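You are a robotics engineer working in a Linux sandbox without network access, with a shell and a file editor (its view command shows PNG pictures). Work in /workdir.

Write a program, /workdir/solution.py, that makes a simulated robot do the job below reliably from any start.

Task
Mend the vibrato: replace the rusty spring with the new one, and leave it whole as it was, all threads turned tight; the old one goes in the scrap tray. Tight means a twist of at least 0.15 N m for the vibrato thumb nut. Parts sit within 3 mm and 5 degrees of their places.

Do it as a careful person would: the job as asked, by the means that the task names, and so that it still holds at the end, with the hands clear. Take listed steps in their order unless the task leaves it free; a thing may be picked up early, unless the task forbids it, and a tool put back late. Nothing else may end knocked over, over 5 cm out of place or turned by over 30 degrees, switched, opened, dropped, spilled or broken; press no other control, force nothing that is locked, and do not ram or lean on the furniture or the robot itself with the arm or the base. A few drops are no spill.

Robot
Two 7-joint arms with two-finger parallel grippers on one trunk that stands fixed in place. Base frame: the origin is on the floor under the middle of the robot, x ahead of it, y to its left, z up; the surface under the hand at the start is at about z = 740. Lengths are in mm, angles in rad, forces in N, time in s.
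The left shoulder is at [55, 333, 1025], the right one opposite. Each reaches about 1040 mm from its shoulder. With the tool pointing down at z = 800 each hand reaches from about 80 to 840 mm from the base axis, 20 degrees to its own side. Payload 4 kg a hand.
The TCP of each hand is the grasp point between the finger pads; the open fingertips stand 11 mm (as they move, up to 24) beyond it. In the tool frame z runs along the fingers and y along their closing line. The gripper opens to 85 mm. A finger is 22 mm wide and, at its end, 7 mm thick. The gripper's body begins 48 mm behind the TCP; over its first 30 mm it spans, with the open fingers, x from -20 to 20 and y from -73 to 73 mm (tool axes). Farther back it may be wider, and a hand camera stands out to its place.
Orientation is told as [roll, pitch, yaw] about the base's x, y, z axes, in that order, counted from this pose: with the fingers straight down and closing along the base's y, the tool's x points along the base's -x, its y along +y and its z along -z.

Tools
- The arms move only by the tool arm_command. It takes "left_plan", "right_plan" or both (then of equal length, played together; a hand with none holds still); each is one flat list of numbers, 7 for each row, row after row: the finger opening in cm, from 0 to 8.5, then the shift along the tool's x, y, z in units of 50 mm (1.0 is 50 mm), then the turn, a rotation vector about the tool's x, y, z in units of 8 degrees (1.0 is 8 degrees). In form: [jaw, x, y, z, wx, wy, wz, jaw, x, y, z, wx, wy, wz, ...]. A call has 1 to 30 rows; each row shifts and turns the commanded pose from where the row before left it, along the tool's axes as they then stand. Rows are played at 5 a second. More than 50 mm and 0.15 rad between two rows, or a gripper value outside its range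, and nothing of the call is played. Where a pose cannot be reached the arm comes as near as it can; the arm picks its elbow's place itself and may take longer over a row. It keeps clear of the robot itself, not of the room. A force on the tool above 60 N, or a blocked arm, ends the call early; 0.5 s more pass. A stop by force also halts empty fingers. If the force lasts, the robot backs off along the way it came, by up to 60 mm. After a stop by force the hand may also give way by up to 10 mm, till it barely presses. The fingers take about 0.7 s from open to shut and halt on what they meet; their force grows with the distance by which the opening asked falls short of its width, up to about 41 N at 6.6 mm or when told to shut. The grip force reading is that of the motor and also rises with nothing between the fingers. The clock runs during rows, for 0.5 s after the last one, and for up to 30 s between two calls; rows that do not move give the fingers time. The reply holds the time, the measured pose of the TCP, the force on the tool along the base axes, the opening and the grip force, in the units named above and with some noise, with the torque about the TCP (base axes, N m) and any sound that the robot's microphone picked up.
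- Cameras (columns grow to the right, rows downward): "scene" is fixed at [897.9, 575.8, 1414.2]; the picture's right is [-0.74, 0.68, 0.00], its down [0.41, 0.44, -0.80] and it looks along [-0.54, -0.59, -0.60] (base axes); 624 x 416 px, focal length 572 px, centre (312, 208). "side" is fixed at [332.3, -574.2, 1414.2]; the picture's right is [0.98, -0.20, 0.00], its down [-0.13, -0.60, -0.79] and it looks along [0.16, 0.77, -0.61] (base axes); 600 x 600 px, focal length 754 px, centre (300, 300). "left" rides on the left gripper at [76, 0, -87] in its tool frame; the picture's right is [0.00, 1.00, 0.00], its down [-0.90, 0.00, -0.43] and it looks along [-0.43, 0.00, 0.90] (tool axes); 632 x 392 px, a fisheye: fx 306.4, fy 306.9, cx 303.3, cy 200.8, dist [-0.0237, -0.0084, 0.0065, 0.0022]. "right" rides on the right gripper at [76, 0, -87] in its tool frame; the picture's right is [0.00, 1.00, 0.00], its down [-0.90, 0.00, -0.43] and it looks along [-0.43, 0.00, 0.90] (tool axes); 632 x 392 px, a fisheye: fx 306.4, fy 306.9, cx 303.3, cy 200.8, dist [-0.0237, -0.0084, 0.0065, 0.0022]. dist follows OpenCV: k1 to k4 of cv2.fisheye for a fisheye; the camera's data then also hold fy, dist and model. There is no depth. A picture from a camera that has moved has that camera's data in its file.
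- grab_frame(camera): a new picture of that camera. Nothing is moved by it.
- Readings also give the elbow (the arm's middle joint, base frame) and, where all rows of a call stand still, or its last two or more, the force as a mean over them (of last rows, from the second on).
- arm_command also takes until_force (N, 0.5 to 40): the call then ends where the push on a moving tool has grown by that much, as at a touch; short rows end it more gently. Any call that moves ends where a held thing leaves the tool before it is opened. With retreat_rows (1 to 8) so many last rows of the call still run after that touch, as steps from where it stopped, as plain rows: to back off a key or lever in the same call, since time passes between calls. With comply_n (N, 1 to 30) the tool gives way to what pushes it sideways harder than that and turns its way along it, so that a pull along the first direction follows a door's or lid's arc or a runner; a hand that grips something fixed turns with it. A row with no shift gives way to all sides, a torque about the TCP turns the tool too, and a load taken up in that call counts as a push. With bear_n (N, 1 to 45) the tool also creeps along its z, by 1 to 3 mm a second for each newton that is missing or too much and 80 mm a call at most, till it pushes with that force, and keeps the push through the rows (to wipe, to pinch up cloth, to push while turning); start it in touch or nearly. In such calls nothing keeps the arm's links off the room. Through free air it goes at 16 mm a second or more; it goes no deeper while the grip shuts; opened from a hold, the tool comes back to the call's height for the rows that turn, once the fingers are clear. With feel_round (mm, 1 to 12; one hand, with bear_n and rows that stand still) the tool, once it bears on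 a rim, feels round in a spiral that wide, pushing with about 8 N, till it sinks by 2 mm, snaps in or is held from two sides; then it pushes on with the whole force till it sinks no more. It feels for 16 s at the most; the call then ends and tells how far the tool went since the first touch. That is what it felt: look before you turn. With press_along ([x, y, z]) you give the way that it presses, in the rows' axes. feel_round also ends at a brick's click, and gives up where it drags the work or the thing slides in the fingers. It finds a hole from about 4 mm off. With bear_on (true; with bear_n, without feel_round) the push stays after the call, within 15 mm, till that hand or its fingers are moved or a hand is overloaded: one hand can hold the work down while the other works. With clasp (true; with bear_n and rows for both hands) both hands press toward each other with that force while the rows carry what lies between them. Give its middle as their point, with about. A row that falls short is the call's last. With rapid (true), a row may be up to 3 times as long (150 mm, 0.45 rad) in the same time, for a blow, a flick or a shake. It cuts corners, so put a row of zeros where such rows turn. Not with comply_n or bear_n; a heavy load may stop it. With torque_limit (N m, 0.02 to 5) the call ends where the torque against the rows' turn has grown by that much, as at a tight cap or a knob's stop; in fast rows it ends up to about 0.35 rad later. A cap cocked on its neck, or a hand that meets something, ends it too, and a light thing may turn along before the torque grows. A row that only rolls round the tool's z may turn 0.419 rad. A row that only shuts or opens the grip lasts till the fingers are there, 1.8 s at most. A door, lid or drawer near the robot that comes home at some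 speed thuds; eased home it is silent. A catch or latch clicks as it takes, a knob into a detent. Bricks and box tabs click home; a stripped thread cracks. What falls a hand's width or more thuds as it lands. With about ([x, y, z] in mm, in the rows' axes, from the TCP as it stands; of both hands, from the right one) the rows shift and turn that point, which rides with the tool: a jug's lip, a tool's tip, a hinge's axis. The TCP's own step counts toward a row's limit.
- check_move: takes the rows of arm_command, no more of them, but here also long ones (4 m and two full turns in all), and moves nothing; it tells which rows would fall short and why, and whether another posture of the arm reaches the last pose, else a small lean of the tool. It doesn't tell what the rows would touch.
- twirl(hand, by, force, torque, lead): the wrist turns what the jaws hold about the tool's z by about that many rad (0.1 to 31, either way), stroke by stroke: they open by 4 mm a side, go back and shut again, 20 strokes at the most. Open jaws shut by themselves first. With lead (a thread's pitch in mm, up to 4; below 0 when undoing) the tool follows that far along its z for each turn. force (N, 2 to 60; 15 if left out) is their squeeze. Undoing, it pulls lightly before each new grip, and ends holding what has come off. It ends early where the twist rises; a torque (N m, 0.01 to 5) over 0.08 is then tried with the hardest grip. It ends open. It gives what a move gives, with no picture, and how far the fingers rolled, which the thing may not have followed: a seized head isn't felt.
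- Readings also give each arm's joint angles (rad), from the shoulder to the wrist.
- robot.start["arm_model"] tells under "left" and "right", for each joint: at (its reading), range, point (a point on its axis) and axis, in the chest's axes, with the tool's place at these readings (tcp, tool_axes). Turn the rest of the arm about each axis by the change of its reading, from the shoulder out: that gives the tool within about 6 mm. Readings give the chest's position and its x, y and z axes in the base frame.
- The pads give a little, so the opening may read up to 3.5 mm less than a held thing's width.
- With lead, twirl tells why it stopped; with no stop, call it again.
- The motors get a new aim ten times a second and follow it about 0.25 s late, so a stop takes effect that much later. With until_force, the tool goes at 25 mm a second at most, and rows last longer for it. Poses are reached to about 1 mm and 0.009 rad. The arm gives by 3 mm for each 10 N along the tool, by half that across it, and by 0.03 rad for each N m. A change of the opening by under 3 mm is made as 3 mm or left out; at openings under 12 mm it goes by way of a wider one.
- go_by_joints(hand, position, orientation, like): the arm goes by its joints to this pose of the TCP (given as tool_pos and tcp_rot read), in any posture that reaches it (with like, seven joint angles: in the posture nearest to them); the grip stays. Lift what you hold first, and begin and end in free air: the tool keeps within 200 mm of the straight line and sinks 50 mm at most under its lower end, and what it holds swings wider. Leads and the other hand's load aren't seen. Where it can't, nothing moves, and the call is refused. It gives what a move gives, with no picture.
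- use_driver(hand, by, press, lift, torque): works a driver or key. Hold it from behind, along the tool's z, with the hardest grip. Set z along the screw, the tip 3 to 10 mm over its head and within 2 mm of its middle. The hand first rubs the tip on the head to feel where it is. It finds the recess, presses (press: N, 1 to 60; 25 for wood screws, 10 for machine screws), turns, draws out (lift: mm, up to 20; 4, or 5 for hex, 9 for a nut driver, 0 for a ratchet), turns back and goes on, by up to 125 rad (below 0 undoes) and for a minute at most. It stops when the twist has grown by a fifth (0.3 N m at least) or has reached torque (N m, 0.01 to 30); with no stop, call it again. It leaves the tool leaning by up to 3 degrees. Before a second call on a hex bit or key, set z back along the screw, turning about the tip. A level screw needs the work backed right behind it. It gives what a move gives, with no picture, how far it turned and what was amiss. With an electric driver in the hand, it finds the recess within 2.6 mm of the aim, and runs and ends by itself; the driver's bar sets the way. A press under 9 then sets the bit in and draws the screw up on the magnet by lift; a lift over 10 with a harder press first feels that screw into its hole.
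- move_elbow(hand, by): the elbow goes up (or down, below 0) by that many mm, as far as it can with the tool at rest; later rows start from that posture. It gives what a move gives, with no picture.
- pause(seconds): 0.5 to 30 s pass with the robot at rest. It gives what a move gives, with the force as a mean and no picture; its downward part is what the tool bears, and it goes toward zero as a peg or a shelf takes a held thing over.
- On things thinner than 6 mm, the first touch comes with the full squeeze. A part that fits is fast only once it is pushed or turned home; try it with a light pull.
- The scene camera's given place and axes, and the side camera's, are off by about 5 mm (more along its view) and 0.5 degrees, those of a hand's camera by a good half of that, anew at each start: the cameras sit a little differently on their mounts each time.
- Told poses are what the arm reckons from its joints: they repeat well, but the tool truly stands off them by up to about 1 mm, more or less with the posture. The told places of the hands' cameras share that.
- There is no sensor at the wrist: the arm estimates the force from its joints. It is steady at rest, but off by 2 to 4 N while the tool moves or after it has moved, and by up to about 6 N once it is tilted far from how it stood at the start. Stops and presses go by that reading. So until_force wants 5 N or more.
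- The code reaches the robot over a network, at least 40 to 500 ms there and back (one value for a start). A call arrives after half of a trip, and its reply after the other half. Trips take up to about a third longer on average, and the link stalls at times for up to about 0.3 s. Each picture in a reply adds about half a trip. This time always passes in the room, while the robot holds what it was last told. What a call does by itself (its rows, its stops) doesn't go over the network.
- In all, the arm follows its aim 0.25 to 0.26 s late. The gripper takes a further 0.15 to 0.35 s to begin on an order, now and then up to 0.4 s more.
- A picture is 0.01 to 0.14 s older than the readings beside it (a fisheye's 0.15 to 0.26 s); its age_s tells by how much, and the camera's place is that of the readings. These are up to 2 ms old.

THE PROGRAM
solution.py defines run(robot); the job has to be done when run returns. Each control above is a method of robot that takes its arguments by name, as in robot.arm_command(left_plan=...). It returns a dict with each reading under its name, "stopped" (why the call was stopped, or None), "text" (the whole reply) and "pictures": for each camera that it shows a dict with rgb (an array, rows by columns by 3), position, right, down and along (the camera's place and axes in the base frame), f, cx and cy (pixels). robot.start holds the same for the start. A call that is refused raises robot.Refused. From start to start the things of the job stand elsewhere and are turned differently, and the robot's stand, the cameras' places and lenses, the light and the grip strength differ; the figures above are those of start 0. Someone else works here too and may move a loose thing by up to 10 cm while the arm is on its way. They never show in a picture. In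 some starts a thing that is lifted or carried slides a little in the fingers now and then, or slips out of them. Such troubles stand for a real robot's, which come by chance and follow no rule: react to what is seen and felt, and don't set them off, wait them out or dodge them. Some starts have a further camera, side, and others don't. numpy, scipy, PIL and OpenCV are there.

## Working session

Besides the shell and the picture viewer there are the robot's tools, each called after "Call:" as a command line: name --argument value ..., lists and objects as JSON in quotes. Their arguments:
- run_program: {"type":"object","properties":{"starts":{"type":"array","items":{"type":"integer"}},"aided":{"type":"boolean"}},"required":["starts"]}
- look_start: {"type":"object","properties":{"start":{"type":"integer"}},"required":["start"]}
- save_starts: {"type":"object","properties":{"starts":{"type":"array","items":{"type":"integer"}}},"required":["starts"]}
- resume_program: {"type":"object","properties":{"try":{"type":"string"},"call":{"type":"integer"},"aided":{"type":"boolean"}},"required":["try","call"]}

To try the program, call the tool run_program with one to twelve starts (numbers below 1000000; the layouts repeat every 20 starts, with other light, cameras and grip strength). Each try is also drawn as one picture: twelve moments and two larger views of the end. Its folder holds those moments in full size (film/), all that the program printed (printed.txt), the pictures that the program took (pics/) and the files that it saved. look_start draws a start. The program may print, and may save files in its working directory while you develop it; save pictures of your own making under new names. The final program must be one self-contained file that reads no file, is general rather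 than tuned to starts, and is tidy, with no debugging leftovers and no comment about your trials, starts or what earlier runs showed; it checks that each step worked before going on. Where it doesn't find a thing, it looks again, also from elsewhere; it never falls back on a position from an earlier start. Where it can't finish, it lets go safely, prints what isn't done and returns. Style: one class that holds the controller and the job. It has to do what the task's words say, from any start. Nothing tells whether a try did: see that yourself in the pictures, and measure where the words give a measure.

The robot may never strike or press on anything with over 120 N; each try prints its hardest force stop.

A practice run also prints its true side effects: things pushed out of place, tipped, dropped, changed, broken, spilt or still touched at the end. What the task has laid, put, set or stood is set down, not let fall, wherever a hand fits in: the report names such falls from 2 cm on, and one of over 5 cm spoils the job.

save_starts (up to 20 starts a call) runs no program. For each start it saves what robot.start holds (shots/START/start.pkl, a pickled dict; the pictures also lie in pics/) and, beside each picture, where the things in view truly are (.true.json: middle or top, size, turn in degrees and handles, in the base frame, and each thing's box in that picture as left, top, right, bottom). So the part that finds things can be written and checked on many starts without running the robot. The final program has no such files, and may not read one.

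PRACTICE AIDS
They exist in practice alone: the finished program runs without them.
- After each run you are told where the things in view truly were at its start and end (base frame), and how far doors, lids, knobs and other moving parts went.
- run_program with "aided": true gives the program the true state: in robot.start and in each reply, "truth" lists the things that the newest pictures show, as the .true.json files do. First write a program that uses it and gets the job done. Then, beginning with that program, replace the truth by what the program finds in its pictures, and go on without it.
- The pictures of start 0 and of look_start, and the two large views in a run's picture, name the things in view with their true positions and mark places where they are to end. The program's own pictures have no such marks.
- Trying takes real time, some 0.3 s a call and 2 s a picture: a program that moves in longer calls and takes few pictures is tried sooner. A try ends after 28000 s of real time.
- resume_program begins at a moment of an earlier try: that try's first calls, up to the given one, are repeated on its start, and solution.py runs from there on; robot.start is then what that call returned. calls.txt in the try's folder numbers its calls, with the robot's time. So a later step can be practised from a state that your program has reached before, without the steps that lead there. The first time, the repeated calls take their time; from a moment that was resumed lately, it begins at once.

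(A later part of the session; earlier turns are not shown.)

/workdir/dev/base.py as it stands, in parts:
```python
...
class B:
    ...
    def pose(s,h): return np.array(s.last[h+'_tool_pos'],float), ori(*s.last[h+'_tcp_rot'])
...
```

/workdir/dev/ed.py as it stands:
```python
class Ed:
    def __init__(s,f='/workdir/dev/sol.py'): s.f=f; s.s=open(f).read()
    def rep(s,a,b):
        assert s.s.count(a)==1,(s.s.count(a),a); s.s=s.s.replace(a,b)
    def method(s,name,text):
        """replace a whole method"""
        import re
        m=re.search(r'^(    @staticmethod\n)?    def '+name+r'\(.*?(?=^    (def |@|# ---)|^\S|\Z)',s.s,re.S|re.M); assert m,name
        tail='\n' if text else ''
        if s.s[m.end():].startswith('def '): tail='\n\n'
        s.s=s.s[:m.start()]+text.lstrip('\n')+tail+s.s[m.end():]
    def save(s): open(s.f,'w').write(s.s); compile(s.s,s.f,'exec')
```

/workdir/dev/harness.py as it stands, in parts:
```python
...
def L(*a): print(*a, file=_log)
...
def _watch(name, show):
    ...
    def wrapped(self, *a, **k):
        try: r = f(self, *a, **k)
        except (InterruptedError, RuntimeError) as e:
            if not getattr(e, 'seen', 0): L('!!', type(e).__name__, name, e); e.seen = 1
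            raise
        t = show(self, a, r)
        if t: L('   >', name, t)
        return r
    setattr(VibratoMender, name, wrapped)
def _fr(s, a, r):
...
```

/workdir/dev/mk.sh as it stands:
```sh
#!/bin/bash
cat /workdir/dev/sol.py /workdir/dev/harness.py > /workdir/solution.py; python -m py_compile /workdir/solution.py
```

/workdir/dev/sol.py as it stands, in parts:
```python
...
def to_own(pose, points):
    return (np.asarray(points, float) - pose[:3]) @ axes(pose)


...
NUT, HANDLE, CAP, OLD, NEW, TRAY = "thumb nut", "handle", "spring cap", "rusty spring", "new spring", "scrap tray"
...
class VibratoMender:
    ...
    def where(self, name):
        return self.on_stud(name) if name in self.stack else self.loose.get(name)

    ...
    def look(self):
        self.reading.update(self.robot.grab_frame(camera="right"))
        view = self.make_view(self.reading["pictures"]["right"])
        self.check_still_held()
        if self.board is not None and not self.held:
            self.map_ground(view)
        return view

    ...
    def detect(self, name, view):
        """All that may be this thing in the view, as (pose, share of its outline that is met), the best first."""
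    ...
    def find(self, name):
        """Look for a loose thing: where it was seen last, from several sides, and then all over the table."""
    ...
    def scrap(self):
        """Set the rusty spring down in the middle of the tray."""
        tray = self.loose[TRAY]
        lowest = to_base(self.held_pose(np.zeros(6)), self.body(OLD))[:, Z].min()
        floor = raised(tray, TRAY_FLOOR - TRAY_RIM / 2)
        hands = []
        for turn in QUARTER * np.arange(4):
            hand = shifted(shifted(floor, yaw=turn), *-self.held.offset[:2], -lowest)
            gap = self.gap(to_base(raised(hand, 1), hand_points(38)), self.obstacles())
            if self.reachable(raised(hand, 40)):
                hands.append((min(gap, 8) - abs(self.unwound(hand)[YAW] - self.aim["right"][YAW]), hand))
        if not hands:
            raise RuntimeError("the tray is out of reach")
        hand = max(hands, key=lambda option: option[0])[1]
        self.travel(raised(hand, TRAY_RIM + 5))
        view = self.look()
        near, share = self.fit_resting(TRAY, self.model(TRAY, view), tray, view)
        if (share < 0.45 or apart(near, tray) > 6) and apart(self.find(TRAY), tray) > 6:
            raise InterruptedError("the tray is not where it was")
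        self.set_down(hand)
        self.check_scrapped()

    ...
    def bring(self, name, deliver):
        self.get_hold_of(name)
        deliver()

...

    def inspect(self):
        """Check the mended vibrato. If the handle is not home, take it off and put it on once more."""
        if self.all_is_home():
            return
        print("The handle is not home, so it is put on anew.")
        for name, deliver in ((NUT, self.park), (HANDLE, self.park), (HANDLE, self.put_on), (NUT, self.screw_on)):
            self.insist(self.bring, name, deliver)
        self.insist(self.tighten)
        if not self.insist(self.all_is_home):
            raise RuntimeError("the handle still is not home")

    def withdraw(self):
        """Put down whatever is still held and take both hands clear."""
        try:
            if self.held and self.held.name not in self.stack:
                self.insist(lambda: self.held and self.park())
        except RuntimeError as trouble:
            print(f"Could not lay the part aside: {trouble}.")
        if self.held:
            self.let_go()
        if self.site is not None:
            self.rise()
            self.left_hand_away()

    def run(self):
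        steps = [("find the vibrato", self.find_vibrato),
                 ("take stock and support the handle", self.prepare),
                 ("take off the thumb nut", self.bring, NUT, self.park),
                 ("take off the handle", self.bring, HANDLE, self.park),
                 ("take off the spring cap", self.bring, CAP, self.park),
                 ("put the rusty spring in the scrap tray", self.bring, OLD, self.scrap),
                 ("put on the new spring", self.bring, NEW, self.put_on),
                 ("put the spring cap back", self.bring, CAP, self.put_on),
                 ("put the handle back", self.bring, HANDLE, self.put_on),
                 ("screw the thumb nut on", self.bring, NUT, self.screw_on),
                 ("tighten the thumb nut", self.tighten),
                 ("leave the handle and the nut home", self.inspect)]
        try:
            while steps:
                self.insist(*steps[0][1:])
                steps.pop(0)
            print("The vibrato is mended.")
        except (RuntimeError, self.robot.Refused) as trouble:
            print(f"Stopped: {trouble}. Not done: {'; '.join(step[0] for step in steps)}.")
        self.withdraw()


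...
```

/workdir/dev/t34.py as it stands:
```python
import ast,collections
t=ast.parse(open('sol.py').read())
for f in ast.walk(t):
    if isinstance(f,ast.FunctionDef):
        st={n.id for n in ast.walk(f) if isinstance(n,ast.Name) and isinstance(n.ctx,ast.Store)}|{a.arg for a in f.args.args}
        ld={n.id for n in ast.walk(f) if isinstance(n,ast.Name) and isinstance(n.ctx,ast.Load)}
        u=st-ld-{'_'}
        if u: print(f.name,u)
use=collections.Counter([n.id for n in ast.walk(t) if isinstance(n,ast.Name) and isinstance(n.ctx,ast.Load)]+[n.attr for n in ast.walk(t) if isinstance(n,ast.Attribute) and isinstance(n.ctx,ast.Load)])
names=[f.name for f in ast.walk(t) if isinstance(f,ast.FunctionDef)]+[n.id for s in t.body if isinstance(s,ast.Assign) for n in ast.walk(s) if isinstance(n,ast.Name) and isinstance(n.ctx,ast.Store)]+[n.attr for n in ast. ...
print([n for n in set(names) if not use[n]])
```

```bash
cd /workdir/runs; for d in 035_*; do echo -n "$d: "; grep -E ' twi ' $d/log.txt | tail -1 | sed 's/.*STOP//' | cut -c1-170; done; grep -hE 'thud|crack|click' 035_*/log.txt | cut -c1-200 | head; for s in 2028 2033; do n=$(grep -n 'would not go home' 035_start$s/log.txt | head -1 | cut -d: -f1); echo == $s; sed -n "$((n-52)),$((n))p" 035_start$s/log.txt | grep -vE 'feel_way_home<put_on r arm' | cut -c1-190 | head -34; done
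```

```text
035_start2026:  the twist at the wrist rose to the torque asked for   0.035 
035_start2027:  the twist at the wrist rose to the torque asked for   0.035 
035_start2028:  the twist at the wrist rose to the torque asked for   0.035 
035_start2029:  the twist at the wrist rose to the torque asked for   0.035 
035_start2030:  the twist at the wrist rose to the torque asked for   0.035 
035_start2031:  the twist at the wrist rose to the torque asked for   0.017 
035_start2032:  the twist at the wrist rose to the torque asked for   0.035 
035_start2033:  the twist at the wrist rose to the torque asked for   0.017 
035_start2034:  the twist at the wrist rose to the torque asked for   0.035 
035_start2035:  the twist at the wrist rose to the torque asked for   0.035 
035_start2036:  the twist at the wrist rose to the torque asked for   0.035 
035_start3002:  the twist at the wrist rose to the torque asked for   0.035 
79 t180 travel<set_down<park r arm [340.7 -56.6 865.8 | -0.2 -0.2 0.0] F [0.0, -0.8, 0.8] w 10.9 q7 1.421 STOP stopped in row 5 (right hand): the held thing left the tool; the commanded pose is now th
105 t222 travel<set_down<park r arm [323.4 88.9 884.5 | 90.4 0.1 -0.2] F [-1.1, -1.6, 1.2] w 7.3 q7 -2.628 STOP stopped in row 3 (right hand): the held thing left the tool; the commanded pose is now t
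85 t207 travel<set_down<park r arm [384.1 174.9 885.8 | 90.9 -0.2 -0.2] F [-0.3, 0.5, 0.5] w 7.5 q7 -2.506 STOP stopped in row 4 (right hand): the held thing left the tool; the commanded pose is now t
== 2028
   > plan_grasp [534.2 -232.0 785.6 | 90.3 0.0 0.0] cost -6.0 jaw 38 yaw 0.00 pitch 0.00
125 t246 travel<pick_up<fetch r arm [533.4 -232.0 820.3 | 90.1 -0.2 -0.1] F [-0.6, -1.0, -0.7] w 37.6 q7 -1.74     
126 LOOK look<pick_up<fetch 
   > fit_resting new spring [534.2 -232.0 766.0 | 0.0 0.0 0.0] -> [534.5 -231.2 766.0 | 0.0 0.0 0.0] 0.88
127 t247 pick_up<fetch<get_hold_of r arm [534.4 -230.4 808.3 | 90.1 -0.2 -0.1] F [-0.1, -1.4, -0.4] w 37.6 q7 -1.742     
128 t249 lower<pick_up<fetch r arm [534.3 -230.4 785.3 | 90.1 -0.2 -0.1] F [1.0, -0.2, 0.1] w 37.6 q7 -1.737     
   > lower goal [534.5 -231.2 785.6 | -269.7 0.0 0.0] touch None
129 t251 close_on<pick_up<fetch r arm [534.2 -230.4 785.5 | 90.1 -0.2 -0.1] F [0.8, 0.0, 0.3] w 23.6 q7 -1.737     
   > close_on True [ -0.81  -0.   -19.54]
130 t252 pick_up<fetch<get_hold_of r arm [534.4 -230.1 797.4 | 90.1 -0.2 -0.1] F [-0.4, -0.1, -0.9] w 23.6 q7 -1.737     
131 LOOK look<check_grasp<put_on 
   > fit_resting new spring [534.4 -230.9 777.9 | 90.1 -0.2 -0.1] -> [534.4 -230.7 777.9 | 90.1 -0.2 -0.1] 1.00
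132 t254 travel<hover_over_stud<put_on r arm [534.1 -231.1 872.6 | 90.1 -0.2 -0.1] F [-0.9, -1.0, -0.3] w 23.6 q7 -1.737     
133 t257 travel<hover_over_stud<put_on r arm [421.8 5.4 881.3 | 90.2 -0.4 0.0] F [0.0, -1.8, -1.0] w 23.6 q7 -2.285     
134 LOOK look<check_vibrato<hover_over_stud 
   > fit [422.5 4.1 753.0 | 90.3 0.0 0.0] 0.96 mount [-1.1 3.5 0.6 | -0.3 -0.2 0.3]
135 t258 put_on<put_on<_run_code r arm [422.5 4.5 870.0 | 90.1 -0.4 0.0] F [-0.8, -0.7, 0.5] w 23.6 q7 -2.281     
   > lower goal [422.5 4.9 816.5 | -269.7 0.0 0.0] touch 832.1
138 t268 feel_way_home<put_on<put_on r arm [422.5 4.6 832.0 | 90.2 -0.2 0.1] F [-0.5, -3.2, 5.9] w 23.6 q7 -2.29     
139 t270 feel_way_home<put_on<put_on r arm [423.6 5.1 832.2 | 90.3 -0.4 0.1] F [-1.4, -1.7, 4.6] w 23.6 q7 -2.285     
140 t272 feel_way_home<put_on<put_on r arm [421.0 5.7 830.3 | 90.3 -0.4 0.2] F [-0.3, -1.3, -0.6] w 23.6 q7 -2.288     
   > lower goal [421.0 5.7 816.5 | -269.7 0.0 0.0] touch 828.2
143 t277 feel_way_home<put_on<put_on r arm [421.0 6.4 828.2 | 90.2 -0.4 0.0] F [1.5, -1.8, 2.1] w 23.6 q7 -2.29     
144 t278 feel_way_home<put_on<put_on r arm [422.0 5.8 828.1 | 90.2 -0.4 0.2] F [-1.4, -1.9, 5.2] w 23.6 q7 -2.285     
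145 t280 feel_way_home<put_on<put_on r arm [420.7 6.9 828.0 | 90.2 -0.4 0.0] F [1.5, -1.1, 2.3] w 23.6 q7 -2.29     
146 t282 feel_way_home<put_on<put_on r arm [420.5 5.4 828.1 | 90.3 -0.6 0.1] F [-0.5, 2.7, 2.1] w 23.6 q7 -2.283     
147 t284 feel_way_home<put_on<put_on r arm [422.0 5.8 828.2 | 90.2 -0.2 0.2] F [-1.0, -1.5, 3.9] w 23.6 q7 -2.286     
148 t286 feel_way_home<put_on<put_on r arm [420.5 6.5 827.9 | 90.1 -0.4 -0.1] F [2.0, -1.2, 2.4] w 23.6 q7 -2.29     
149 t287 feel_way_home<put_on<put_on r arm [420.3 5.4 828.1 | 90.3 -0.6 0.0] F [1.5, 1.8, 3.8] w 23.6 q7 -2.281     
150 t289 feel_way_home<put_on<put_on r arm [421.8 4.9 828.0 | 90.3 -0.5 0.2] F [-2.5, 0.2, 5.2] w 23.6 q7 -2.278     
151 t291 feel_way_home<put_on<put_on r arm [422.1 6.4 828.2 | 90.2 -0.1 0.3] F [-2.3, -3.5, 4.7] w 23.6 q7 -2.285     
152 t293 feel_way_home<put_on<put_on r arm [420.2 6.9 828.1 | 90.1 -0.3 -0.1] F [1.9, -2.0, 1.7] w 23.6 q7 -2.29     
153 t295 feel_way_home<put_on<put_on r arm [420.1 5.6 828.1 | 90.2 -0.6 -0.1] F [2.3, 1.5, 2.7] w 23.6 q7 -2.285     
154 t296 feel_way_home<put_on<put_on r arm [420.6 5.0 828.0 | 90.3 -0.7 0.2] F [-2.0, 3.2, 3.9] w 23.6 q7 -2.276     
== 2033
   > detect new spring [520.8 -195.7 766.0 | 0.0 0.0 0.0] 0.77
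   > plan_grasp [520.8 -195.7 785.6 | 405.3 0.0 0.0] cost -5.7 jaw 38 yaw 0.00 pitch 0.00
114 t266 travel<pick_up<fetch r arm [521.4 -195.9 820.6 | 45.2 0.0 -0.3] F [0.1, 0.7, -0.9] w 37.7 q7 -2.477     
115 LOOK look<pick_up<fetch 
   > fit_resting new spring [520.8 -195.7 766.0 | 0.0 0.0 0.0] -> [521.6 -195.5 766.0 | 0.0 0.0 0.0] 0.92
116 t268 pick_up<fetch<get_hold_of r arm [522.0 -195.2 809.2 | 45.3 0.1 -0.2] F [-0.7, -1.3, -1.0] w 37.7 q7 -2.471     
117 t271 lower<pick_up<fetch r arm [522.3 -194.9 785.9 | 45.3 0.0 -0.3] F [-1.9, -0.5, -1.4] w 37.7 q7 -2.461     
   > lower goal [521.6 -195.5 785.6 | -314.7 0.0 0.0] touch None
118 t273 close_on<pick_up<fetch r arm [522.3 -195.0 785.9 | 45.3 0.0 -0.3] F [-2.1, -0.8, -1.5] w 24.1 q7 -2.461     
   > close_on True [ -0.83   0.   -19.94]
119 t274 pick_up<fetch<get_hold_of r arm [522.2 -195.2 798.6 | 45.3 0.0 -0.3] F [-2.0, -0.5, -3.2] w 24.1 q7 -2.464     
120 LOOK look<check_grasp<put_on 
   > fit_resting new spring [521.7 -195.9 778.7 | 45.3 0.0 -0.3] -> [521.4 -196.2 778.7 | 45.3 0.0 -0.3] 1.00
121 t277 travel<hover_over_stud<put_on r arm [521.9 -195.1 873.7 | 45.3 0.0 -0.3] F [-2.0, -0.2, -2.3] w 24.1 q7 -2.503     
122 t280 travel<hover_over_stud<put_on r arm [418.7 -46.8 880.7 | 90.2 0.0 -0.4] F [-2.0, -1.7, -2.7] w 24.1 q7 -2.227     
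123 LOOK look<check_vibrato<hover_over_stud 
   > fit [419.0 -48.0 753.0 | 90.4 0.0 0.0] 0.97 mount [3.8 0.6 -5.8 | 0.2 0.2 0.4]
124 t282 put_on<put_on<_run_code r arm [419.0 -46.7 869.2 | 90.2 0.1 -0.3] F [-2.9, -0.4, -0.8] w 24.1 q7 -2.227     
   > lower goal [419.0 -47.2 816.9 | -269.6 0.0 0.0] touch 827.5
127 t293 feel_way_home<put_on<put_on r arm [419.7 -46.5 827.4 | 90.1 0.2 -0.5] F [-1.7, -0.4, 4.1] w 24.1 q7 -2.244     
128 t296 feel_way_home<put_on<put_on r arm [420.3 -46.4 827.2 | 90.2 0.1 -0.3] F [-3.8, 0.2, 4.8] w 24.1 q7 -2.239     
129 t298 feel_way_home<put_on<put_on r arm [418.3 -45.9 826.0 | 90.2 0.1 -0.3] F [-0.8, 0.8, -1.4] w 24.1 q7 -2.243     
   > lower goal [418.3 -45.9 816.9 | -269.6 0.0 0.0] touch 823.8
132 t304 feel_way_home<put_on<put_on r arm [419.4 -45.3 823.5 | 90.1 0.1 -0.4] F [-1.1, -0.4, 1.6] w 24.1 q7 -2.241     
133 t306 feel_way_home<put_on<put_on r arm [419.3 -46.3 823.5 | 90.2 0.1 -0.1] F [-2.7, 0.4, 2.1] w 24.1 q7 -2.236     
134 t308 feel_way_home<put_on<put_on r arm [419.0 -45.2 823.7 | 90.1 0.1 -0.4] F [-0.1, 0.0, 1.6] w 24.1 q7 -2.243     
135 t310 feel_way_home<put_on<put_on r arm [418.4 -46.4 823.6 | 90.2 -0.1 -0.3] F [-1.5, 2.9, 1.4] w 24.1 q7 -2.236     
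136 t313 feel_way_home<put_on<put_on r arm [420.0 -45.9 823.5 | 90.1 0.3 -0.2] F [-2.2, -1.5, 2.9] w 24.1 q7 -2.239     
137 t315 feel_way_home<put_on<put_on r arm [419.1 -45.2 823.6 | 90.0 0.1 -0.5] F [0.6, 0.0, 0.9] w 24.1 q7 -2.244     
138 t317 feel_way_home<put_on<put_on r arm [418.2 -46.2 823.6 | 90.2 -0.2 -0.5] F [0.4, 2.7, 0.0] w 24.1 q7 -2.236     
139 t319 feel_way_home<put_on<put_on r arm [419.4 -47.0 823.5 | 90.3 0.0 0.0] F [-3.9, 2.5, 1.6] w 24.1 q7 -2.227     
140 t321 feel_way_home<put_on<put_on r arm [420.3 -45.7 823.7 | 90.1 0.4 0.0] F [-3.5, -2.2, 2.9] w 24.1 q7 -2.238     
141 t324 feel_way_home<put_on<put_on r arm [418.6 -45.1 823.6 | 90.0 0.2 -0.5] F [1.6, -0.6, 1.1] w 24.1 q7 -2.244     
142 t326 feel_way_home<put_on<put_on r arm [418.0 -46.1 823.6 | 90.1 -0.1 -0.6] F [0.9, 2.5, 0.3] w 24.1 q7 -2.238     
```

View /workdir/runs/035_start2026/film.png

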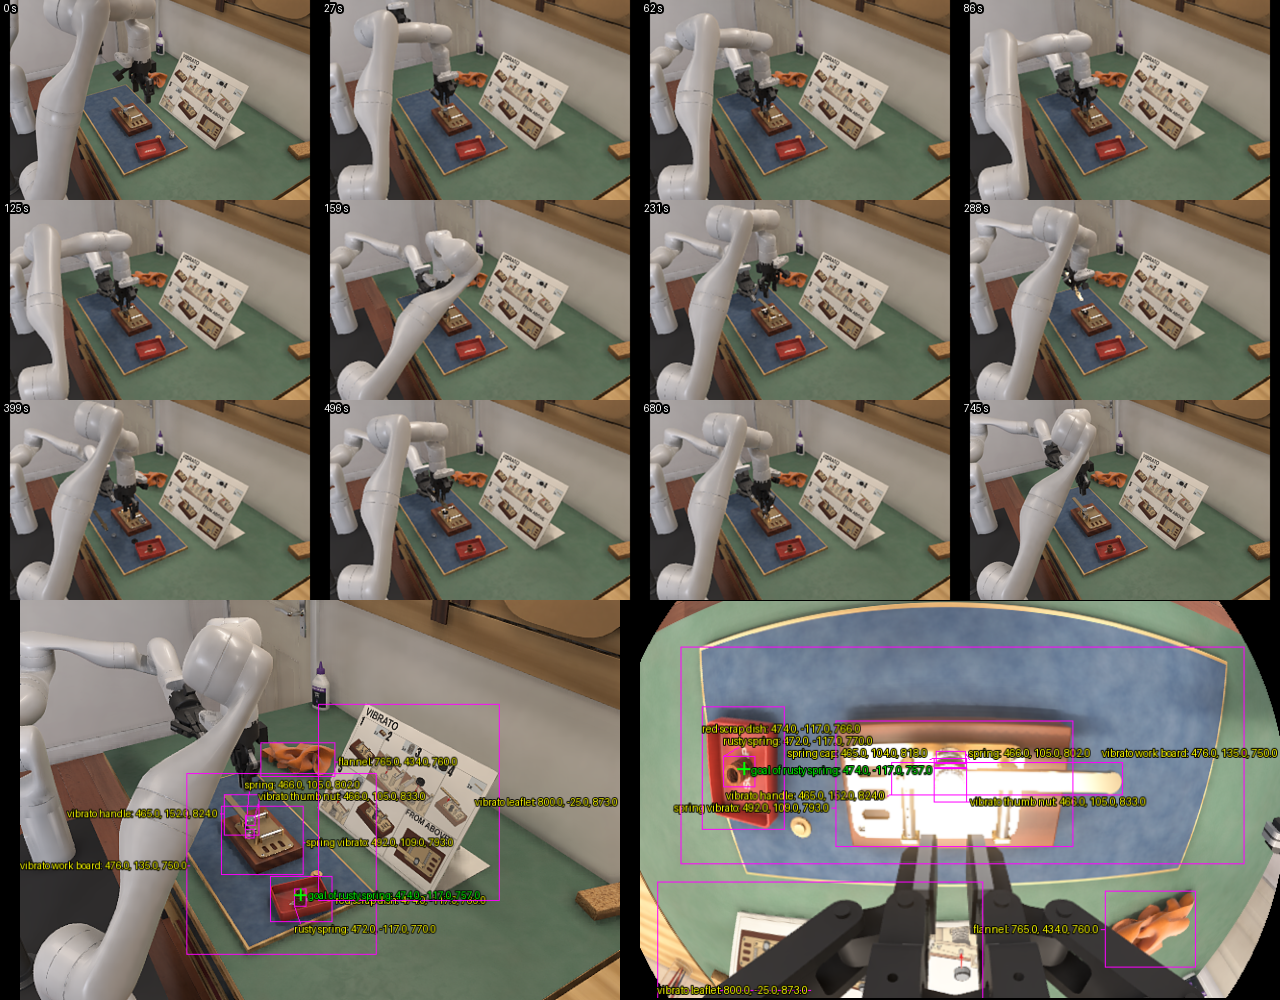

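```bash
cd /workdir/dev; cp sol.py sol_035.py; cat > /tmp/e1.py <<'EOF'
from ed import Ed
e=Ed()
e.method("check_scrapped",'''
    def in_tray(self, pose):
        return (np.abs(to_own(self.loose[TRAY], pose[:3]))[:2] < (45, 33)).all()

    def check_scrapped(self):
        self.find(TRAY)
        seen = [pose for pose, _ in self.detect(OLD, self.look()) if self.in_tray(pose)]
        self.loose[OLD] = seen[0] if seen else self.find(OLD)
        if not self.in_tray(self.loose[OLD]):
            raise InterruptedError("the rusty spring is not in the tray")
''')
e.rep('''    def inspect(self):
''','''    def discard(self):
        """A rusty spring that has slipped into the tray is set down anew, unless the fingers cannot get at it."""
        if len(self.failures) > 2 and self.in_tray(self.where(OLD)):
            self.failures, self.bumps = [], []
            return self.check_scrapped()
        self.bring(OLD, self.scrap)

    def inspect(self):
''')
e.rep('''self.bring, OLD, self.scrap),
''','''self.discard),
''')
e.rep('''        except RuntimeError as trouble:
            print(f"Could not lay''','''        except (RuntimeError, self.robot.Refused) as trouble:
            print(f"Could not lay''')
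e.rep('''        except (RuntimeError, self.robot.Refused) as trouble:
            print(f"Stopped:''','''        except Exception as trouble:
            print(f"Stopped:''')
e.save()
e=Ed('/workdir/dev/harness.py')
e.rep("""            if not getattr(e, 'seen', 0): L('!!', type(e).__name__, name, e); e.seen = 1
            raise
""","""            if not getattr(e, 'seen', 0): L('!!', type(e).__name__, name, e); e.seen = 1
            raise
        except Exception as e:
            if not getattr(e, 'seen', 0): L('!! CRASH', traceback.format_exc()); e.seen = 1
            raise
""")
e.save()
EOF
python - <<'EOF'
import sys; sys.path.insert(0,'.'); exec(open('/tmp/e1.py').read())
EOF
diff sol_035.py sol.py; awk 'length>120' sol.py; python t34.py; ./mk.sh
```

```text
1113a1114,1116
>     def in_tray(self, pose):
>         return (np.abs(to_own(self.loose[TRAY], pose[:3]))[:2] < (45, 33)).all()
> 
1115,1120c1118,1121
<         tray, spring = self.find(TRAY), None
<         view = self.look()
<         for pose, _ in self.detect(OLD, view):
<             if (np.abs(to_own(tray, pose[:3]))[:2] < (45, 33)).all():
<                 spring = self.loose[OLD] = pose
<         if spring is None and (np.abs(to_own(tray, self.find(OLD)[:3]))[:2] > (45, 33)).any():
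---
>         self.find(TRAY)
>         seen = [pose for pose, _ in self.detect(OLD, self.look()) if self.in_tray(pose)]
>         self.loose[OLD] = seen[0] if seen else self.find(OLD)
>         if not self.in_tray(self.loose[OLD]):
1405a1407,1413
>     def discard(self):
>         """A rusty spring that has slipped into the tray is set down anew, unless the fingers cannot get at it."""
>         if len(self.failures) > 2 and self.in_tray(self.where(OLD)):
>             self.failures, self.bumps = [], []
>             return self.check_scrapped()
>         self.bring(OLD, self.scrap)
> 
1422c1430
<         except RuntimeError as trouble:
---
>         except (RuntimeError, self.robot.Refused) as trouble:
1436c1444
<                  ("put the rusty spring in the scrap tray", self.bring, OLD, self.scrap),
---
>                  ("put the rusty spring in the scrap tray", self.discard),
1448c1456
<         except (RuntimeError, self.robot.Refused) as trouble:
---
>         except Exception as trouble:
insist {'self'}
['__init__', 'ROLL']
```

Call:
run_program --starts '[2037,2038,2039,2040,2041,2042,2043,2044,2045,2046,2047,2048]'

```text
start 2037: the program ran to its end; ended at 562 s after 227 calls; force stops 0; side effects: none; picture: runs/036_start2037/film.png
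truly, at the start (base frame, mm): spring middle [407.0, -217.0, 766.0], turned 77.0 degrees; spring cap middle [370.0, 5.0, 818.0], turned -90.0 degrees; vibrato handle middle [370.0, 53.0, 824.0], turned -90.0 degrees; vibrato thumb nut middle [370.0, 5.0, 833.0], turned -90.0 degrees; rusty spring middle [370.0, 5.0, 802.0], turned -90.0 degrees; scrap tray top [518.0, -151.0, 757.0], turned -95.0 degrees; red scrap dish middle [518.0, -151.0, 766.0], turned -95.0 degrees; spring vibrato middle [396.0, 10.0, 793.0], turned -90.0 degrees; vibrato leaflet middle [707.0, -65.0, 873.0], turned -92.0 degrees; vibrato work board middle [376.0, 35.0, 750.0], turned -90.0 degrees; flannel middle [665.0, 333.0, 760.0], its own corners [[660.0, 436.0, 741.0], [599.0, 326.0, 742.0], [670.0, 209.0, 754.0], [735.0, 430.0, 741.0]], 30% lying open
truly, at the end (base frame, mm): spring middle [371.0, 6.0, 802.0], turned 76.0 degrees; spring cap middle [371.0, 6.0, 818.0], turned -90.0 degrees; vibrato handle middle [371.0, 53.0, 824.0], turned -91.0 degrees; vibrato thumb nut middle [370.0, 6.0, 833.0], turned 43.0 degrees; rusty spring middle [519.0, -151.0, 770.0], turned -95.0 degrees; scrap tray top [518.0, -151.0, 757.0], turned -95.0 degrees; spring vibrato middle [396.0, 11.0, 793.0], turned -91.0 degrees; vibrato work board middle [376.0, 35.0, 750.0], turned -90.0 degrees; red scrap dish middle [518.0, -151.0, 766.0], turned -95.0 degrees; flannel middle [665.0, 333.0, 760.0], its own corners [[660.0, 436.0, 741.0], [599.0, 326.0, 742.0], [670.0, 209.0, 754.0], [735.0, 430.0, 741.0]], 30% lying open; vibrato leaflet middle [707.0, -65.0, 873.0], turned -92.0 degrees
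The vibrato is mended.

start 2038: the program ran to its end; ended at 577 s after 217 calls; force stops 0; side effects: none; picture: runs/036_start2038/film.png
truly, at the start (base frame, mm): spring middle [539.0, -152.0, 753.0], turned 150.0 degrees; spring cap middle [370.0, 5.0, 818.0], turned -90.0 degrees; vibrato handle middle [370.0, 53.0, 824.0], turned -90.0 degrees; vibrato thumb nut middle [370.0, 5.0, 833.0], turned -90.0 degrees; rusty spring middle [370.0, 5.0, 802.0], turned -90.0 degrees; scrap tray top [371.0, -186.0, 757.0], turned 82.0 degrees; spring vibrato middle [396.0, 10.0, 793.0], turned -90.0 degrees; vibrato leaflet middle [703.0, -20.0, 873.0], turned -86.0 degrees; vibrato work board middle [376.0, 35.0, 750.0], turned -90.0 degrees; flannel middle [665.0, 333.0, 760.0], its own corners [[660.0, 436.0, 741.0], [599.0, 326.0, 742.0], [670.0, 209.0, 754.0], [735.0, 430.0, 741.0]], 30% lying open; red scrap dish middle [371.0, -186.0, 766.0], turned 82.0 degrees
truly, at the end (base frame, mm): spring middle [368.0, 6.0, 802.0], turned 160.0 degrees; spring cap middle [367.0, 5.0, 818.0], turned -90.0 degrees; vibrato handle middle [368.0, 53.0, 824.0], turned -91.0 degrees; vibrato thumb nut middle [368.0, 6.0, 833.0], turned 44.0 degrees; rusty spring middle [370.0, -187.0, 770.0], turned -99.0 degrees; scrap tray top [371.0, -186.0, 757.0], turned 82.0 degrees; spring vibrato middle [394.0, 11.0, 793.0], turned -90.0 degrees; vibrato work board middle [376.0, 35.0, 750.0], turned -90.0 degrees; red scrap dish middle [371.0, -186.0, 766.0], turned 82.0 degrees; flannel middle [665.0, 333.0, 760.0], its own corners [[660.0, 436.0, 741.0], [599.0, 326.0, 742.0], [670.0, 209.0, 754.0], [735.0, 430.0, 741.0]], 30% lying open; vibrato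 leaflet middle [703.0, -20.0, 873.0], turned -86.0 degrees
The vibrato is mended.

start 2039: the program ran to its end; ended at 584 s after 250 calls; force stops 0; side effects: none; picture: runs/036_start2039/film.png
truly, at the start (base frame, mm): spring middle [663.0, 18.0, 766.0], turned -123.0 degrees; spring cap middle [520.0, 105.0, 818.0], turned -90.0 degrees; vibrato handle middle [520.0, 153.0, 824.0], turned -90.0 degrees; vibrato thumb nut middle [520.0, 105.0, 833.0], turned -90.0 degrees; rusty spring middle [520.0, 105.0, 802.0], turned -90.0 degrees; scrap tray top [509.0, -92.0, 757.0], turned -63.0 degrees; red scrap dish middle [509.0, -92.0, 766.0], turned -63.0 degrees; spring vibrato middle [546.0, 110.0, 793.0], turned -90.0 degrees; vibrato work board middle [526.0, 135.0, 750.0], turned -90.0 degrees
truly, at the end (base frame, mm): spring middle [521.0, 102.0, 802.0], turned 138.0 degrees; spring cap middle [521.0, 102.0, 818.0], turned -70.0 degrees; vibrato handle middle [521.0, 150.0, 824.0], turned -90.0 degrees; vibrato thumb nut middle [521.0, 103.0, 833.0], turned 65.0 degrees; rusty spring middle [512.0, -93.0, 770.0], turned -63.0 degrees; scrap tray top [509.0, -92.0, 757.0], turned -63.0 degrees; spring vibrato middle [547.0, 108.0, 793.0], turned -90.0 degrees; vibrato work board middle [526.0, 135.0, 750.0], turned -90.0 degrees; red scrap dish middle [509.0, -92.0, 766.0], turned -63.0 degrees; flannel middle [815.0, 433.0, 760.0], its own corners [[810.0, 536.0, 741.0], [749.0, 426.0, 742.0], [820.0, 309.0, 754.0], [885.0, 530.0, 741.0]], 30% lying open; vibrato leaflet middle [844.0, -35.0, 873.0], turned -97.0 degrees
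Trying again: the handle slipped out of the fingers.
Trying again: the handle slipped out of the fingers.
The vibrato is mended.

start 2040: the program ran to its end; ended at 616 s after 238 calls; force stops 0; side effects: none; picture: runs/036_start2040/film.png
truly, at the start (base frame, mm): spring middle [482.0, -58.0, 766.0], turned 78.0 degrees; spring cap middle [420.0, 155.0, 818.0], turned -90.0 degrees; vibrato handle middle [420.0, 203.0, 824.0], turned -90.0 degrees; vibrato thumb nut middle [420.0, 155.0, 833.0], turned -90.0 degrees; rusty spring middle [420.0, 155.0, 802.0], turned -90.0 degrees; scrap tray top [351.0, -50.0, 757.0], turned -90.0 degrees; red scrap dish middle [351.0, -50.0, 766.0], turned -90.0 degrees; spring vibrato middle [446.0, 160.0, 793.0], turned -90.0 degrees; vibrato work board middle [426.0, 185.0, 750.0], turned -90.0 degrees; vibrato leaflet middle [735.0, 41.0, 873.0], turned -84.0 degrees
truly, at the end (base frame, mm): spring middle [420.0, 155.0, 802.0], turned 77.0 degrees; spring cap middle [421.0, 155.0, 818.0], turned -86.0 degrees; vibrato handle middle [421.0, 203.0, 824.0], turned -90.0 degrees; vibrato thumb nut middle [420.0, 155.0, 833.0], turned 50.0 degrees; rusty spring middle [352.0, -49.0, 770.0], turned -90.0 degrees; scrap tray top [351.0, -50.0, 757.0], turned -90.0 degrees; spring vibrato middle [446.0, 161.0, 793.0], turned -90.0 degrees; vibrato work board middle [426.0, 185.0, 750.0], turned -90.0 degrees; red scrap dish middle [351.0, -50.0, 766.0], turned -90.0 degrees; flannel middle [715.0, 483.0, 760.0], its own corners [[710.0, 586.0, 741.0], [649.0, 476.0, 742.0], [720.0, 359.0, 754.0], [785.0, 580.0, 741.0]], 30% lying open; vibrato leaflet middle [735.0, 41.0, 873.0], turned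 -84.0 degrees
Trying again: the new spring did not sit well in the fingers.
The vibrato is mended.

start 2041: the program ran to its end; ended at 550 s after 236 calls; force stops 0; side effects: none; picture: runs/036_start2041/film.png
truly, at the start (base frame, mm): spring middle [368.0, -131.0, 766.0], turned 97.0 degrees; spring cap middle [370.0, 5.0, 818.0], turned -90.0 degrees; vibrato handle middle [370.0, 53.0, 824.0], turned -90.0 degrees; vibrato thumb nut middle [370.0, 5.0, 833.0], turned -90.0 degrees; rusty spring middle [370.0, 5.0, 802.0], turned -90.0 degrees; scrap tray top [273.0, 18.0, 757.0], turned 98.0 degrees; flannel middle [665.0, 333.0, 760.0], its own corners [[660.0, 436.0, 741.0], [599.0, 326.0, 742.0], [670.0, 209.0, 754.0], [735.0, 430.0, 741.0]], 30% lying open; spring vibrato middle [396.0, 10.0, 793.0], turned -90.0 degrees; vibrato work board middle [376.0, 35.0, 750.0], turned -90.0 degrees; vibrato leaflet middle [706.0, -83.0, 873.0], turned -82.0 degrees; red scrap dish middle [273.0, 18.0, 766.0], turned 98.0 degrees
truly, at the end (base frame, mm): spring middle [362.0, 5.0, 802.0], turned 81.0 degrees; spring cap middle [363.0, 5.0, 818.0], turned -93.0 degrees; vibrato handle middle [362.0, 53.0, 824.0], turned -90.0 degrees; vibrato thumb nut middle [363.0, 5.0, 833.0], turned 43.0 degrees; rusty spring middle [271.0, 19.0, 770.0], turned -82.0 degrees; scrap tray top [273.0, 18.0, 757.0], turned 98.0 degrees; spring vibrato middle [389.0, 10.0, 793.0], turned -90.0 degrees; vibrato work board middle [376.0, 35.0, 750.0], turned -90.0 degrees; red scrap dish middle [273.0, 18.0, 766.0], turned 98.0 degrees; flannel middle [665.0, 333.0, 760.0], its own corners [[660.0, 436.0, 741.0], [599.0, 326.0, 742.0], [670.0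, 209.0, 754.0], [735.0, 430.0, 741.0]], 30% lying open; vibrato leaflet middle [706.0, -83.0, 873.0], turned -82.0 degrees
The vibrato is mended.

start 2042: the program ran to its end; ended at 628 s after 230 calls; force stops 0; side effects: none; picture: runs/036_start2042/film.png
truly, at the start (base frame, mm): spring middle [576.0, -90.0, 766.0], turned -92.0 degrees; spring cap middle [520.0, 155.0, 818.0], turned -90.0 degrees; vibrato handle middle [520.0, 203.0, 824.0], turned -90.0 degrees; vibrato thumb nut middle [520.0, 155.0, 833.0], turned -90.0 degrees; rusty spring middle [520.0, 155.0, 802.0], turned -90.0 degrees; scrap tray top [451.0, -50.0, 757.0], turned -90.0 degrees; red scrap dish middle [451.0, -50.0, 766.0], turned -90.0 degrees; spring vibrato middle [546.0, 160.0, 793.0], turned -90.0 degrees; vibrato work board middle [526.0, 185.0, 750.0], turned -90.0 degrees
truly, at the end (base frame, mm): spring middle [521.0, 152.0, 802.0], turned -91.0 degrees; spring cap middle [521.0, 152.0, 818.0], turned -87.0 degrees; vibrato handle middle [521.0, 199.0, 824.0], turned -90.0 degrees; vibrato thumb nut middle [521.0, 152.0, 833.0], turned 15.0 degrees; rusty spring middle [451.0, -49.0, 770.0], turned -91.0 degrees; scrap tray top [451.0, -50.0, 757.0], turned -90.0 degrees; spring vibrato middle [547.0, 157.0, 793.0], turned -90.0 degrees; vibrato work board middle [526.0, 185.0, 750.0], turned -90.0 degrees; red scrap dish middle [451.0, -50.0, 766.0], turned -90.0 degrees; flannel middle [815.0, 483.0, 760.0], its own corners [[810.0, 586.0, 741.0], [749.0, 476.0, 742.0], [820.0, 359.0, 754.0], [885.0, 580.0, 741.0]], 30% lying open; vibrato leaflet middle [859.0, 89.0, 873.0], turned -89.0 degrees
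The vibrato is mended.

start 2043: the program ran to its end; ended at 665 s after 284 calls; force stops 0; side effects: none; picture: runs/036_start2043/film.png
truly, at the start (base frame, mm): spring middle [559.0, -93.0, 752.0], turned -86.0 degrees; spring cap middle [370.0, 105.0, 818.0], turned -90.0 degrees; vibrato handle middle [370.0, 153.0, 824.0], turned -90.0 degrees; vibrato thumb nut middle [370.0, 105.0, 833.0], turned -90.0 degrees; rusty spring middle [370.0, 105.0, 802.0], turned -90.0 degrees; scrap tray top [367.0, -112.0, 757.0], turned -51.0 degrees; red scrap dish middle [367.0, -112.0, 766.0], turned -51.0 degrees; spring vibrato middle [396.0, 110.0, 793.0], turned -90.0 degrees; vibrato work board middle [376.0, 135.0, 750.0], turned -90.0 degrees; vibrato leaflet middle [718.0, 81.0, 873.0], turned -97.0 degrees; flannel middle [665.0, 433.0, 760.0], its own corners [[660.0, 536.0, 741.0], [599.0, 426.0, 742.0], [670.0, 309.0, 754.0], [735.0, 530.0, 741.0]], 30% lying open
truly, at the end (base frame, mm): spring middle [367.0, 103.0, 802.0], turned -150.0 degrees; spring cap middle [366.0, 102.0, 818.0], turned -94.0 degrees; vibrato handle middle [367.0, 150.0, 824.0], turned -90.0 degrees; vibrato thumb nut middle [367.0, 103.0, 833.0], turned 51.0 degrees; rusty spring middle [363.0, -112.0, 770.0], turned -52.0 degrees; scrap tray top [367.0, -112.0, 757.0], turned -51.0 degrees; spring vibrato middle [393.0, 108.0, 793.0], turned -89.0 degrees; vibrato work board middle [376.0, 135.0, 750.0], turned -90.0 degrees; red scrap dish middle [367.0, -112.0, 766.0], turned -51.0 degrees; flannel middle [665.0, 433.0, 760.0], its own corners [[660.0, 536.0, 741.0], [599.0, 426.0, 742.0], [670.0, 309.0, 754.0], [735.0, 530.0, 741.0]],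 30% lying open; vibrato leaflet middle [718.0, 81.0, 873.0], turned -97.0 degrees
Trying again: the new spring would not go home.
The vibrato is mended.

start 2044: the program ran to its end; ended at 559 s after 235 calls; force stops 0; side effects: none; picture: runs/036_start2044/film.png
truly, at the start (base frame, mm): spring middle [532.0, -49.0, 766.0], turned -172.0 degrees; spring cap middle [420.0, 105.0, 818.0], turned -90.0 degrees; vibrato handle middle [420.0, 153.0, 824.0], turned -90.0 degrees; vibrato thumb nut middle [420.0, 105.0, 833.0], turned -90.0 degrees; rusty spring middle [420.0, 105.0, 802.0], turned -90.0 degrees; scrap tray top [485.0, -150.0, 757.0], turned -175.0 degrees; spring vibrato middle [446.0, 110.0, 793.0], turned -90.0 degrees; red scrap dish middle [485.0, -150.0, 766.0], turned -175.0 degrees; vibrato work board middle [426.0, 135.0, 750.0], turned -90.0 degrees; vibrato leaflet middle [727.0, 82.0, 873.0], turned -99.0 degrees; flannel middle [715.0, 433.0, 760.0], its own corners [[710.0, 536.0, 741.0], [649.0, 426.0, 742.0], [720.0, 309.0, 754.0], [785.0, 530.0, 741.0]], 30% lying open
truly, at the end (base frame, mm): spring middle [416.0, 105.0, 802.0], turned 112.0 degrees; spring cap middle [417.0, 106.0, 818.0], turned -91.0 degrees; vibrato handle middle [417.0, 153.0, 824.0], turned -91.0 degrees; vibrato thumb nut middle [417.0, 105.0, 833.0], turned 45.0 degrees; rusty spring middle [485.0, -149.0, 770.0], turned -85.0 degrees; scrap tray top [485.0, -150.0, 757.0], turned -175.0 degrees; spring vibrato middle [443.0, 110.0, 793.0], turned -91.0 degrees; vibrato work board middle [426.0, 135.0, 750.0], turned -90.0 degrees; red scrap dish middle [485.0, -150.0, 766.0], turned -175.0 degrees; vibrato leaflet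 middle [727.0, 82.0, 873.0], turned -99.0 degrees; flannel middle [715.0, 433.0, 760.0], its own corners [[710.0, 536.0, 741.0], [649.0, 426.0, 742.0], [720.0, 309.0, 754.0], [785.0, 530.0, 741.0]], 30% lying open; care kit work board middle [466.0, -35.0, 576.0], turned -90.0 degrees
The vibrato is mended.

start 2045: the program ran to its end; ended at 563 s after 220 calls; force stops 0; side effects: none; picture: runs/036_start2045/film.png
truly, at the start (base frame, mm): spring middle [541.0, -177.0, 753.0], turned 118.0 degrees; spring cap middle [370.0, 5.0, 818.0], turned -90.0 degrees; vibrato handle middle [370.0, 53.0, 824.0], turned -90.0 degrees; vibrato thumb nut middle [370.0, 5.0, 833.0], turned -90.0 degrees; rusty spring middle [370.0, 5.0, 802.0], turned -90.0 degrees; scrap tray top [301.0, -200.0, 757.0], turned -90.0 degrees; red scrap dish middle [301.0, -200.0, 766.0], turned -90.0 degrees; spring vibrato middle [396.0, 10.0, 793.0], turned -90.0 degrees; vibrato work board middle [376.0, 35.0, 750.0], turned -90.0 degrees; vibrato leaflet middle [718.0, -22.0, 873.0], turned -84.0 degrees
truly, at the end (base frame, mm): spring middle [369.0, 1.0, 802.0], turned 135.0 degrees; spring cap middle [369.0, 1.0, 818.0], turned -88.0 degrees; vibrato handle middle [368.0, 49.0, 824.0], turned -90.0 degrees; vibrato thumb nut middle [369.0, 1.0, 833.0], turned 46.0 degrees; rusty spring middle [301.0, -199.0, 770.0], turned -89.0 degrees; scrap tray top [301.0, -200.0, 757.0], turned -90.0 degrees; spring vibrato middle [395.0, 7.0, 793.0], turned -89.0 degrees; vibrato work board middle [376.0, 35.0, 750.0], turned -90.0 degrees; red scrap dish middle [301.0, -200.0, 766.0], turned -90.0 degrees; flannel middle [665.0, 333.0, 760.0], its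 own corners [[660.0, 436.0, 741.0], [599.0, 326.0, 742.0], [670.0, 209.0, 754.0], [735.0, 430.0, 741.0]], 30% lying open; vibrato leaflet middle [718.0, -22.0, 873.0], turned -84.0 degrees
The vibrato is mended.

start 2046: the program ran to its end; ended at 582 s after 218 calls; force stops 0; side effects: none; picture: runs/036_start2046/film.png
truly, at the start (base frame, mm): spring middle [601.0, -85.0, 766.0], turned -21.0 degrees; spring cap middle [470.0, 105.0, 818.0], turned -90.0 degrees; vibrato handle middle [470.0, 153.0, 824.0], turned -90.0 degrees; vibrato thumb nut middle [470.0, 105.0, 833.0], turned -90.0 degrees; rusty spring middle [470.0, 105.0, 802.0], turned -90.0 degrees; scrap tray top [474.0, -117.0, 757.0], turned 168.0 degrees; red scrap dish middle [474.0, -117.0, 766.0], turned 168.0 degrees; spring vibrato middle [496.0, 110.0, 793.0], turned -90.0 degrees; vibrato work board middle [476.0, 135.0, 750.0], turned -90.0 degrees; vibrato leaflet middle [800.0, -25.0, 873.0], turned -86.0 degrees
truly, at the end (base frame, mm): spring middle [471.0, 108.0, 802.0], turned -112.0 degrees; spring cap middle [471.0, 107.0, 818.0], turned -92.0 degrees; vibrato handle middle [472.0, 154.0, 824.0], turned -92.0 degrees; vibrato thumb nut middle [471.0, 107.0, 833.0], turned -9.0 degrees; rusty spring middle [474.0, -117.0, 770.0], turned -102.0 degrees; scrap tray top [474.0, -117.0, 757.0], turned 168.0 degrees; spring vibrato middle [497.0, 111.0, 793.0], turned -92.0 degrees; vibrato work board middle [476.0, 135.0, 750.0], turned -90.0 degrees; red scrap dish middle [474.0, -117.0, 766.0], turned 168.0 degrees; flannel middle [765.0, 434.0, 760.0], its own corners [[760.0, 536.0, 741.0], [699.0, 426.0, 742.0], [770.0, 310.0, 754.0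], [835.0, 530.0, 741.0]], 30% lying open; vibrato leaflet middle [800.0, -25.0, 873.0], turned -86.0 degrees
The vibrato is mended.

start 2047: the program ran to its end; ended at 603 s after 227 calls; force stops 0; side effects: none; picture: runs/036_start2047/film.png
truly, at the start (base frame, mm): spring middle [464.0, -185.0, 766.0], turned -146.0 degrees; spring cap middle [420.0, 55.0, 818.0], turned -90.0 degrees; vibrato handle middle [420.0, 103.0, 824.0], turned -90.0 degrees; vibrato thumb nut middle [420.0, 55.0, 833.0], turned -90.0 degrees; rusty spring middle [420.0, 55.0, 802.0], turned -90.0 degrees; scrap tray top [351.0, -150.0, 757.0], turned -90.0 degrees; spring vibrato middle [446.0, 60.0, 793.0], turned -90.0 degrees; vibrato work board middle [426.0, 85.0, 750.0], turned -90.0 degrees; red scrap dish middle [351.0, -150.0, 766.0], turned -90.0 degrees; vibrato leaflet middle [710.0, -40.0, 873.0], turned -85.0 degrees; flannel middle [715.0, 383.0, 760.0], its own corners [[710.0, 486.0, 741.0], [649.0, 376.0, 742.0], [720.0, 259.0, 754.0], [785.0, 480.0, 741.0]], 30% lying open
truly, at the end (base frame, mm): spring middle [415.0, 54.0, 802.0], turned -146.0 degrees; spring cap middle [415.0, 54.0, 818.0], turned -90.0 degrees; vibrato handle middle [416.0, 102.0, 824.0], turned -91.0 degrees; vibrato thumb nut middle [415.0, 55.0, 833.0], turned 44.0 degrees; rusty spring middle [350.0, -150.0, 770.0], turned -91.0 degrees; scrap tray top [351.0, -150.0, 757.0], turned -90.0 degrees; spring vibrato middle [441.0, 59.0, 793.0], turned -90.0 degrees; vibrato work board middle [426.0, 85.0, 750.0], turned -90.0 degrees; red scrap dish middle [351.0, -150.0, 766.0], turned -90.0 degrees; vibrato leaflet middle [710.0, -40.0, 873.0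], turned -85.0 degrees; flannel middle [715.0, 383.0, 760.0], its own corners [[710.0, 486.0, 741.0], [649.0, 376.0, 742.0], [720.0, 259.0, 754.0], [785.0, 480.0, 741.0]], 30% lying open
The vibrato is mended.

start 2048: the program ran to its end; ended at 574 s after 222 calls; force stops 0; side effects: none; picture: runs/036_start2048/film.png
truly, at the start (base frame, mm): spring middle [533.0, -232.0, 766.0], turned 174.0 degrees; spring cap middle [420.0, 5.0, 818.0], turned -90.0 degrees; vibrato handle middle [420.0, 53.0, 824.0], turned -90.0 degrees; vibrato thumb nut middle [420.0, 5.0, 833.0], turned -90.0 degrees; rusty spring middle [420.0, 5.0, 802.0], turned -90.0 degrees; scrap tray top [426.0, -168.0, 757.0], turned -178.0 degrees; spring vibrato middle [446.0, 10.0, 793.0], turned -90.0 degrees; red scrap dish middle [426.0, -168.0, 766.0], turned -178.0 degrees; vibrato work board middle [426.0, 35.0, 750.0], turned -90.0 degrees; vibrato leaflet middle [757.0, -114.0, 873.0], turned -92.0 degrees
truly, at the end (base frame, mm): spring middle [423.0, 4.0, 802.0], turned 171.0 degrees; spring cap middle [423.0, 5.0, 818.0], turned -87.0 degrees; vibrato handle middle [423.0, 52.0, 824.0], turned -90.0 degrees; vibrato thumb nut middle [423.0, 5.0, 833.0], turned 173.0 degrees; rusty spring middle [428.0, -168.0, 770.0], turned -88.0 degrees; scrap tray top [426.0, -168.0, 757.0], turned -178.0 degrees; spring vibrato middle [449.0, 10.0, 793.0], turned -90.0 degrees; vibrato work board middle [426.0, 35.0, 750.0], turned -90.0 degrees; red scrap dish middle [426.0, -168.0, 766.0], turned -178.0 degrees; flannel middle [715.0, 334.0, 760.0], its own corners [[710.0, 436.0, 741.0], [649.0, 326.0, 742.0], [720.0, 209.0, 754.0], [785.0, 430.0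, 741.0]], 30% lying open; vibrato leaflet middle [757.0, -114.0, 873.0], turned -92.0 degrees
The vibrato is mended.
```

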